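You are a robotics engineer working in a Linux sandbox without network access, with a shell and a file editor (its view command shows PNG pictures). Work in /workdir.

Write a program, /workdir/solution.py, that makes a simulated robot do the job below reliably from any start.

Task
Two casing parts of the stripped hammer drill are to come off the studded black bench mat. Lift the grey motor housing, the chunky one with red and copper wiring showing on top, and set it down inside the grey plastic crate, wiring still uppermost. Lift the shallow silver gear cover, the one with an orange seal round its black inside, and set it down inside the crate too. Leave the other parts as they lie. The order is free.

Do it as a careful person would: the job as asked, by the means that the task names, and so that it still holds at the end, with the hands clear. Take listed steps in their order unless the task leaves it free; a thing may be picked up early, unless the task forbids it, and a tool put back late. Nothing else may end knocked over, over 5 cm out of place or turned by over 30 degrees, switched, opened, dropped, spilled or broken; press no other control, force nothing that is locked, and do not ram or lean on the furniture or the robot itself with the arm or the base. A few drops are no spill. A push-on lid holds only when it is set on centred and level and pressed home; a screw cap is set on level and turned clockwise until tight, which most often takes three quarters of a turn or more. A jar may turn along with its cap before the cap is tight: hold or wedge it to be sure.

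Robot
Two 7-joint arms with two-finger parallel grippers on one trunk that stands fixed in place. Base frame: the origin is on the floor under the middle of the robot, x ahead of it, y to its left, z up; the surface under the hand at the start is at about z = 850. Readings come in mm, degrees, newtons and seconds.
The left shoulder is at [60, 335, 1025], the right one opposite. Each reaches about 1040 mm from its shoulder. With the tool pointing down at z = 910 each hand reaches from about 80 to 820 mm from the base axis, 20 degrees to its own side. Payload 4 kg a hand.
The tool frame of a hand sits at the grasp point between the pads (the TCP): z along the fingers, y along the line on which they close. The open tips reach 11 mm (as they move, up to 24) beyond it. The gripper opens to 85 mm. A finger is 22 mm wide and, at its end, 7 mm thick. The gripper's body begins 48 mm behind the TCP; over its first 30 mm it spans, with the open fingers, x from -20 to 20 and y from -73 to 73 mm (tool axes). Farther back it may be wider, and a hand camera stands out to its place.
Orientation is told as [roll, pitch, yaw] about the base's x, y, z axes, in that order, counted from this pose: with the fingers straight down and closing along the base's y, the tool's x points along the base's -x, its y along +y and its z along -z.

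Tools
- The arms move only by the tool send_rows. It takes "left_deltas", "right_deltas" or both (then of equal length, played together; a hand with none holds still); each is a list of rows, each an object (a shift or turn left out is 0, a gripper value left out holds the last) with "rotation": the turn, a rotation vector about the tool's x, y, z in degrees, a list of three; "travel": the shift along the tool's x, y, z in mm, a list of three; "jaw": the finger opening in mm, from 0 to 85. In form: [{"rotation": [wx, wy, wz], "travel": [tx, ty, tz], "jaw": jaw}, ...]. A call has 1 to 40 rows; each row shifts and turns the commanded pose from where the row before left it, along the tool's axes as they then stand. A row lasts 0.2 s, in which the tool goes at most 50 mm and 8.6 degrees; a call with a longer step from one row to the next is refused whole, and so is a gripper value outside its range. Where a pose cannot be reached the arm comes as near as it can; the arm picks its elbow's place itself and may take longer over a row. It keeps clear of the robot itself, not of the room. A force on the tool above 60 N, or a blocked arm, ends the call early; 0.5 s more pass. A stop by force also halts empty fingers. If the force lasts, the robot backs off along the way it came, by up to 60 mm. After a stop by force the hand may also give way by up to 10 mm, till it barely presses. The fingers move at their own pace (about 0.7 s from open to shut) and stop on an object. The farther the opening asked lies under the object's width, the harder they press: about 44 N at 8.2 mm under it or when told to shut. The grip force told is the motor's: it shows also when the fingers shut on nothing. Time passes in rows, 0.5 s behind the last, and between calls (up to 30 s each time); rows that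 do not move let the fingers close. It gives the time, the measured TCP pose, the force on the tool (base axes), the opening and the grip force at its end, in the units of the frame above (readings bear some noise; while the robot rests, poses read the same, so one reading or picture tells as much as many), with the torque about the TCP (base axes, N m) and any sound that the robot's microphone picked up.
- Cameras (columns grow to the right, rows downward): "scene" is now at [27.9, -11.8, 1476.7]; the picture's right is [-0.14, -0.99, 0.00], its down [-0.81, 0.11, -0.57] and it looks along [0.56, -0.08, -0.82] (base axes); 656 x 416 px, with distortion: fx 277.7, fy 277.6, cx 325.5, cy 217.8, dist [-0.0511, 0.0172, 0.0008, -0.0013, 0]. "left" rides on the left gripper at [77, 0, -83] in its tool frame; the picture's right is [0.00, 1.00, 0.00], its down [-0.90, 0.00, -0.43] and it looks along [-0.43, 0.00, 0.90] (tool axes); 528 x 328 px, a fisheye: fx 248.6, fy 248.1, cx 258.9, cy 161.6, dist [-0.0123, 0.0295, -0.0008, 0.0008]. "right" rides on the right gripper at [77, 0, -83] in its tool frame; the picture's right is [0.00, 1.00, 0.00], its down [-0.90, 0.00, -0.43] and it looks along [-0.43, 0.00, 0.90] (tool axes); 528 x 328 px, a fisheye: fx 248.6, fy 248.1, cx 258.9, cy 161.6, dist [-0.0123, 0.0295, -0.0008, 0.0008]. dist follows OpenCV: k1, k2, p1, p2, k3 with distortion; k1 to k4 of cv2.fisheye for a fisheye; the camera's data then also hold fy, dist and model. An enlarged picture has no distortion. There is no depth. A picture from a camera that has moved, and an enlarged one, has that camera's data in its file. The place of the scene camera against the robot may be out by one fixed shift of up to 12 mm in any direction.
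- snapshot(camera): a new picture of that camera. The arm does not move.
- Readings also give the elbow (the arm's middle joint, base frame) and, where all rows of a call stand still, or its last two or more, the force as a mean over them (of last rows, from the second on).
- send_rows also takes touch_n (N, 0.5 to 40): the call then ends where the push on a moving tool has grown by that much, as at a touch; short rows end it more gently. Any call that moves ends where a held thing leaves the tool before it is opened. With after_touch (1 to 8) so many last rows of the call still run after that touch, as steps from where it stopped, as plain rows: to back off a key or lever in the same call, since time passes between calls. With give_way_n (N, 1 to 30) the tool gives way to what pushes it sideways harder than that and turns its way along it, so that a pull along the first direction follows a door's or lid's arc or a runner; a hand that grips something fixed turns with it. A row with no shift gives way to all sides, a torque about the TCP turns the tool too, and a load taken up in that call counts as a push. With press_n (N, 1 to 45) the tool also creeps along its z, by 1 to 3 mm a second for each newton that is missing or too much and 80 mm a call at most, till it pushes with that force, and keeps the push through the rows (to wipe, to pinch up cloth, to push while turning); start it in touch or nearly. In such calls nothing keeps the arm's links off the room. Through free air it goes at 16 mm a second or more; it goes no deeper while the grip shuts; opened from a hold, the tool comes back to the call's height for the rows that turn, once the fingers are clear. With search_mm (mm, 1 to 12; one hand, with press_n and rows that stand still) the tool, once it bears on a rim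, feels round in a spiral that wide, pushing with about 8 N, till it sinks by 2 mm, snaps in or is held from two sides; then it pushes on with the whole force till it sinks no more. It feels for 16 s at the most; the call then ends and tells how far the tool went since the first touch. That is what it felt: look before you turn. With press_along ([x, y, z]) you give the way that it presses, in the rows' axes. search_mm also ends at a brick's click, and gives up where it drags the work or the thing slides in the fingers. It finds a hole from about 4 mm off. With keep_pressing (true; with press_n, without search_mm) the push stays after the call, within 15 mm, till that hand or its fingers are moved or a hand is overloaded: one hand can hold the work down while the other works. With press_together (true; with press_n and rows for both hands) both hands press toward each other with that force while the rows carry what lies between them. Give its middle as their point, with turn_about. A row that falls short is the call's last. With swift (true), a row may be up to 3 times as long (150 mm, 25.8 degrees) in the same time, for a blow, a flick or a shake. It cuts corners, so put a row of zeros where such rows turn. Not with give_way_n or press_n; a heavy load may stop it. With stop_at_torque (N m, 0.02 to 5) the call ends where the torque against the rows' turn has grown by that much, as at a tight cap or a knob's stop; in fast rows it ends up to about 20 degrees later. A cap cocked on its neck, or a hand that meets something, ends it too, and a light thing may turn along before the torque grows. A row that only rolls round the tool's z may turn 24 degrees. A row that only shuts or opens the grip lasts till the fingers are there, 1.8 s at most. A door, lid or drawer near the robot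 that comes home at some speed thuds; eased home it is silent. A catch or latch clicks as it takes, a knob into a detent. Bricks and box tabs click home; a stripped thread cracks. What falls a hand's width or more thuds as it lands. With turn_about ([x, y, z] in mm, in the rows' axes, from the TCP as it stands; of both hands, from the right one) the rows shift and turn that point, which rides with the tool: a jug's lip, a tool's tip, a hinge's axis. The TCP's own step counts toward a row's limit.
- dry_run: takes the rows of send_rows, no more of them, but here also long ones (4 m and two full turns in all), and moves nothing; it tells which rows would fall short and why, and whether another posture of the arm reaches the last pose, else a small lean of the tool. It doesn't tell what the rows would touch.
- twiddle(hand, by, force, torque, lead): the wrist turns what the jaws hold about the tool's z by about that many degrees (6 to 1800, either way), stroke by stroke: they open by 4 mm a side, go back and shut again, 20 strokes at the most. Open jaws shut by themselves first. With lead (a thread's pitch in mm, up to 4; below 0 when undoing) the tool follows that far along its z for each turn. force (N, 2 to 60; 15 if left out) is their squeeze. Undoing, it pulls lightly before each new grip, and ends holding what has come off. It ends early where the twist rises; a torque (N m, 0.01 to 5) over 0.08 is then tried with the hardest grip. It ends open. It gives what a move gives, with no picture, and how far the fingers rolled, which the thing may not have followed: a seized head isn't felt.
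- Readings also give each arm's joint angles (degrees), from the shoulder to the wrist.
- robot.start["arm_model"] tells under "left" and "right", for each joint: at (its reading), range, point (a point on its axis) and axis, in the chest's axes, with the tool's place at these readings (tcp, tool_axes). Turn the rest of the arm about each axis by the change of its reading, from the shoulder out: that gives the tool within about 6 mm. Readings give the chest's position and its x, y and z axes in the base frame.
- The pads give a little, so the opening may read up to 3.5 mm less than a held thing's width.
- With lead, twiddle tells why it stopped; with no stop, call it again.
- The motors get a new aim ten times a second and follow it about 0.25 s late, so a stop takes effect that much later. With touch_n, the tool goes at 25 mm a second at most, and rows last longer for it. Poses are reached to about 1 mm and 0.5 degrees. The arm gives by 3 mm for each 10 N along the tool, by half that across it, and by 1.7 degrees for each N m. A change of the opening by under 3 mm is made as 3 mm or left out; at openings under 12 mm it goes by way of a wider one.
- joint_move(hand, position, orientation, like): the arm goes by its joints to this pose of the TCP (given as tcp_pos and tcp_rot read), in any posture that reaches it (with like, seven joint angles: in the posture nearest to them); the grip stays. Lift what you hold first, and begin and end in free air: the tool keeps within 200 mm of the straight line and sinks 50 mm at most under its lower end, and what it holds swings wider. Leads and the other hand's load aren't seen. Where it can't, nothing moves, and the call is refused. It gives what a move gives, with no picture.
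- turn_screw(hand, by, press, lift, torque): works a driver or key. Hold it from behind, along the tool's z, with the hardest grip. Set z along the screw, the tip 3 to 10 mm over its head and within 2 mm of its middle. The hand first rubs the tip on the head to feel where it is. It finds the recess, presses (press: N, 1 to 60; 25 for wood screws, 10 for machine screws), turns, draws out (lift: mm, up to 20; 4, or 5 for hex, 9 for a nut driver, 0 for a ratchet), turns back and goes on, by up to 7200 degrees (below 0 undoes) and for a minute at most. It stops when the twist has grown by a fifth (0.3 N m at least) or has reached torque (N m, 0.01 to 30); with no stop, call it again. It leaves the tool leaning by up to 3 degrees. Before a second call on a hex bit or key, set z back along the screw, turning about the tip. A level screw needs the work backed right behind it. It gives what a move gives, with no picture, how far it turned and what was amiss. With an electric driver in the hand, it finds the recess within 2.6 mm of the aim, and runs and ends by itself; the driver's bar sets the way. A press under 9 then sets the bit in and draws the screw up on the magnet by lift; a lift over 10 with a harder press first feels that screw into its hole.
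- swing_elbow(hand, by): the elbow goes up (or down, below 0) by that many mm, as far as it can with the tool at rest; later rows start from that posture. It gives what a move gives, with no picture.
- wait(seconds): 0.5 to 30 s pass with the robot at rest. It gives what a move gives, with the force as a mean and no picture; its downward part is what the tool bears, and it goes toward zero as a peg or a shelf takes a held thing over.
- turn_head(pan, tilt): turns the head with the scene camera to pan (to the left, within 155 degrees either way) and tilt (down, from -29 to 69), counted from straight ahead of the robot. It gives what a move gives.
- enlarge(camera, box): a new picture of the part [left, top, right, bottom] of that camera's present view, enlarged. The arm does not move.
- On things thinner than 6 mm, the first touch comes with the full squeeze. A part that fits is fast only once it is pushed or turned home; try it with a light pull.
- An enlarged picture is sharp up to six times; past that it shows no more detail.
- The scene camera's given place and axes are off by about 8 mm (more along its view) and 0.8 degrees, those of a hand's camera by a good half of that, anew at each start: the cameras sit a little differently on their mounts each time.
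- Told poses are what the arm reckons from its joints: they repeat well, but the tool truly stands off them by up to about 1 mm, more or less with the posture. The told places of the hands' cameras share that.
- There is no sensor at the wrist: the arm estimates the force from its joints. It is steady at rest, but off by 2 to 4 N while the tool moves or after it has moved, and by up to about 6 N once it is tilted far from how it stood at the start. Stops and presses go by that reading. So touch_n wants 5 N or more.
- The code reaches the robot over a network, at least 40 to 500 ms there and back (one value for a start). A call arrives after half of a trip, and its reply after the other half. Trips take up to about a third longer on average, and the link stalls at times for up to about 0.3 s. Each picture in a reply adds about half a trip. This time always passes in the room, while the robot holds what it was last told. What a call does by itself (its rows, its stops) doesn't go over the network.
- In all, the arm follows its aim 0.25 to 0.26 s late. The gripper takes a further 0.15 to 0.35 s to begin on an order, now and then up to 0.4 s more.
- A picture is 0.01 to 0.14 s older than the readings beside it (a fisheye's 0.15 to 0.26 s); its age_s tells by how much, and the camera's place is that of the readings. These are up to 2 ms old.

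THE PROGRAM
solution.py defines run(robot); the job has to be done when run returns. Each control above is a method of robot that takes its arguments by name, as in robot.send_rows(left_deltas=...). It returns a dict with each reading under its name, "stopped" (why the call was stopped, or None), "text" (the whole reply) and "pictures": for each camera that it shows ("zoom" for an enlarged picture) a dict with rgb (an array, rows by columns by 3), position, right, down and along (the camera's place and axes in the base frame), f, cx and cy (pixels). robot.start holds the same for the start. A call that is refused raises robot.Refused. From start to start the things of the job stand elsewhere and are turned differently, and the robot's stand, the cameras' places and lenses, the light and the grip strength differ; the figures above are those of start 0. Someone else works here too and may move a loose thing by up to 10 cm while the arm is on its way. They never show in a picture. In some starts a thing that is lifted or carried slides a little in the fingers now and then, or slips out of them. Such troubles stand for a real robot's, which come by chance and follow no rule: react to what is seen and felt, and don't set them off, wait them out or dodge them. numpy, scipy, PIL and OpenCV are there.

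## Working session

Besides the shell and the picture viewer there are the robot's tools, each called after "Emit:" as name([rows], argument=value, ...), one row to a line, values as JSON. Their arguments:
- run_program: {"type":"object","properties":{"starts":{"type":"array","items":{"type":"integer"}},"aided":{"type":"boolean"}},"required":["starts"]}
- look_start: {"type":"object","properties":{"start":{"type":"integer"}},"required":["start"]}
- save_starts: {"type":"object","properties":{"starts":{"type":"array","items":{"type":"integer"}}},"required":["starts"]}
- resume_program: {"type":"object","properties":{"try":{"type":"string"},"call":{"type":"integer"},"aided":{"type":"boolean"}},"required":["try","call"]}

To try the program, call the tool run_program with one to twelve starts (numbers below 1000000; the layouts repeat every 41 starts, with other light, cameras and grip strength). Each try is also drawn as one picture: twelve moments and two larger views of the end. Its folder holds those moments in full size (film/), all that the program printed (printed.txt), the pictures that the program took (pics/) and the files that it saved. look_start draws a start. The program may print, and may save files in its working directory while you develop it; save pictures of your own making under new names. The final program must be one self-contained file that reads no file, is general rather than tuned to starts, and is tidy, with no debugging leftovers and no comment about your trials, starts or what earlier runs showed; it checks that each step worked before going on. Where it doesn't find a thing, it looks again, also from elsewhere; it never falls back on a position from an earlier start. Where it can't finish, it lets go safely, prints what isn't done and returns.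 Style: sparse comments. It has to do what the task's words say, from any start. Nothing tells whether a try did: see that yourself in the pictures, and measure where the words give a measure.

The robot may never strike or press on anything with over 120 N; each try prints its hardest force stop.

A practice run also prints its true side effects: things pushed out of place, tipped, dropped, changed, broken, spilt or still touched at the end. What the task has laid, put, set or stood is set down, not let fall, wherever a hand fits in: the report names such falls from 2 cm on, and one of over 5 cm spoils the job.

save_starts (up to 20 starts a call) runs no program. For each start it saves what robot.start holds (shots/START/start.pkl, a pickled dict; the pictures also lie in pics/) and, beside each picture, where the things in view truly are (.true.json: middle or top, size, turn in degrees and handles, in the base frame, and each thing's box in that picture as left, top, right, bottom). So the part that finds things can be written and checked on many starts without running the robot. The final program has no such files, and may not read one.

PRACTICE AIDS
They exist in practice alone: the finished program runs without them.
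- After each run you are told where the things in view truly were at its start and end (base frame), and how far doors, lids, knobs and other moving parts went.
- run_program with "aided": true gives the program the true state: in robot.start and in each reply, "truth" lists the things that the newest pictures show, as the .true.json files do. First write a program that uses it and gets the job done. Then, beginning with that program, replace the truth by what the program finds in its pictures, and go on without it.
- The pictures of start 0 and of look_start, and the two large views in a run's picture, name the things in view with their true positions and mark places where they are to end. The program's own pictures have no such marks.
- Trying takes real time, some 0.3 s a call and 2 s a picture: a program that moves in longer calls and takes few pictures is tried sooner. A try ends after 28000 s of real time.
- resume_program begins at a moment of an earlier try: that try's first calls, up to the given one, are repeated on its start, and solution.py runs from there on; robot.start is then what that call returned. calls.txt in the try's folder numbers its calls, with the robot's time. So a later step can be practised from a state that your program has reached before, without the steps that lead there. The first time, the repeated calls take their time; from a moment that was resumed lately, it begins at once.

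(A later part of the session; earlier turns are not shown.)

View /workdir/runs/053_start516/film.png

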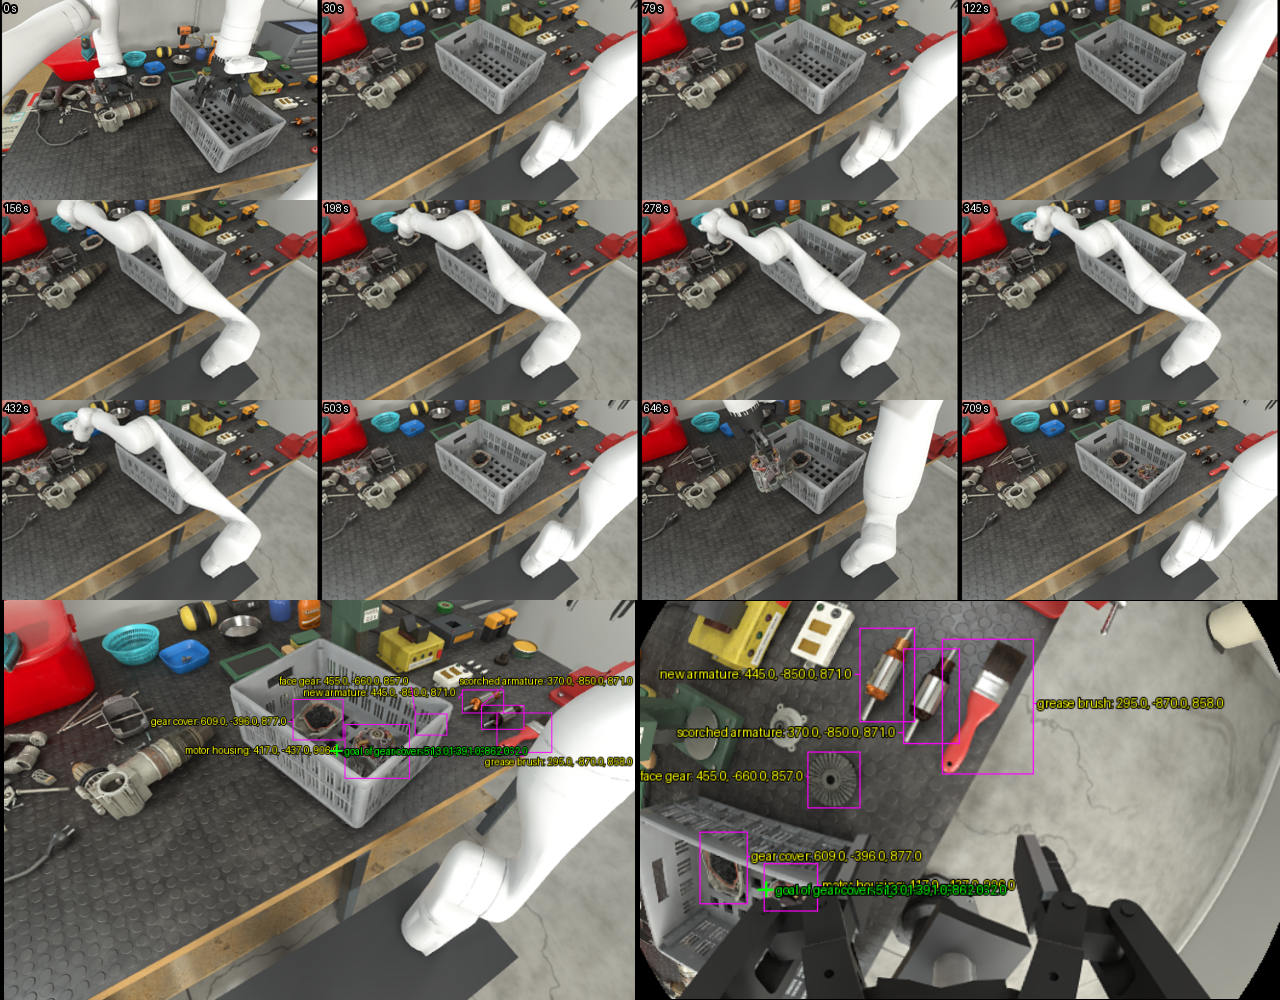

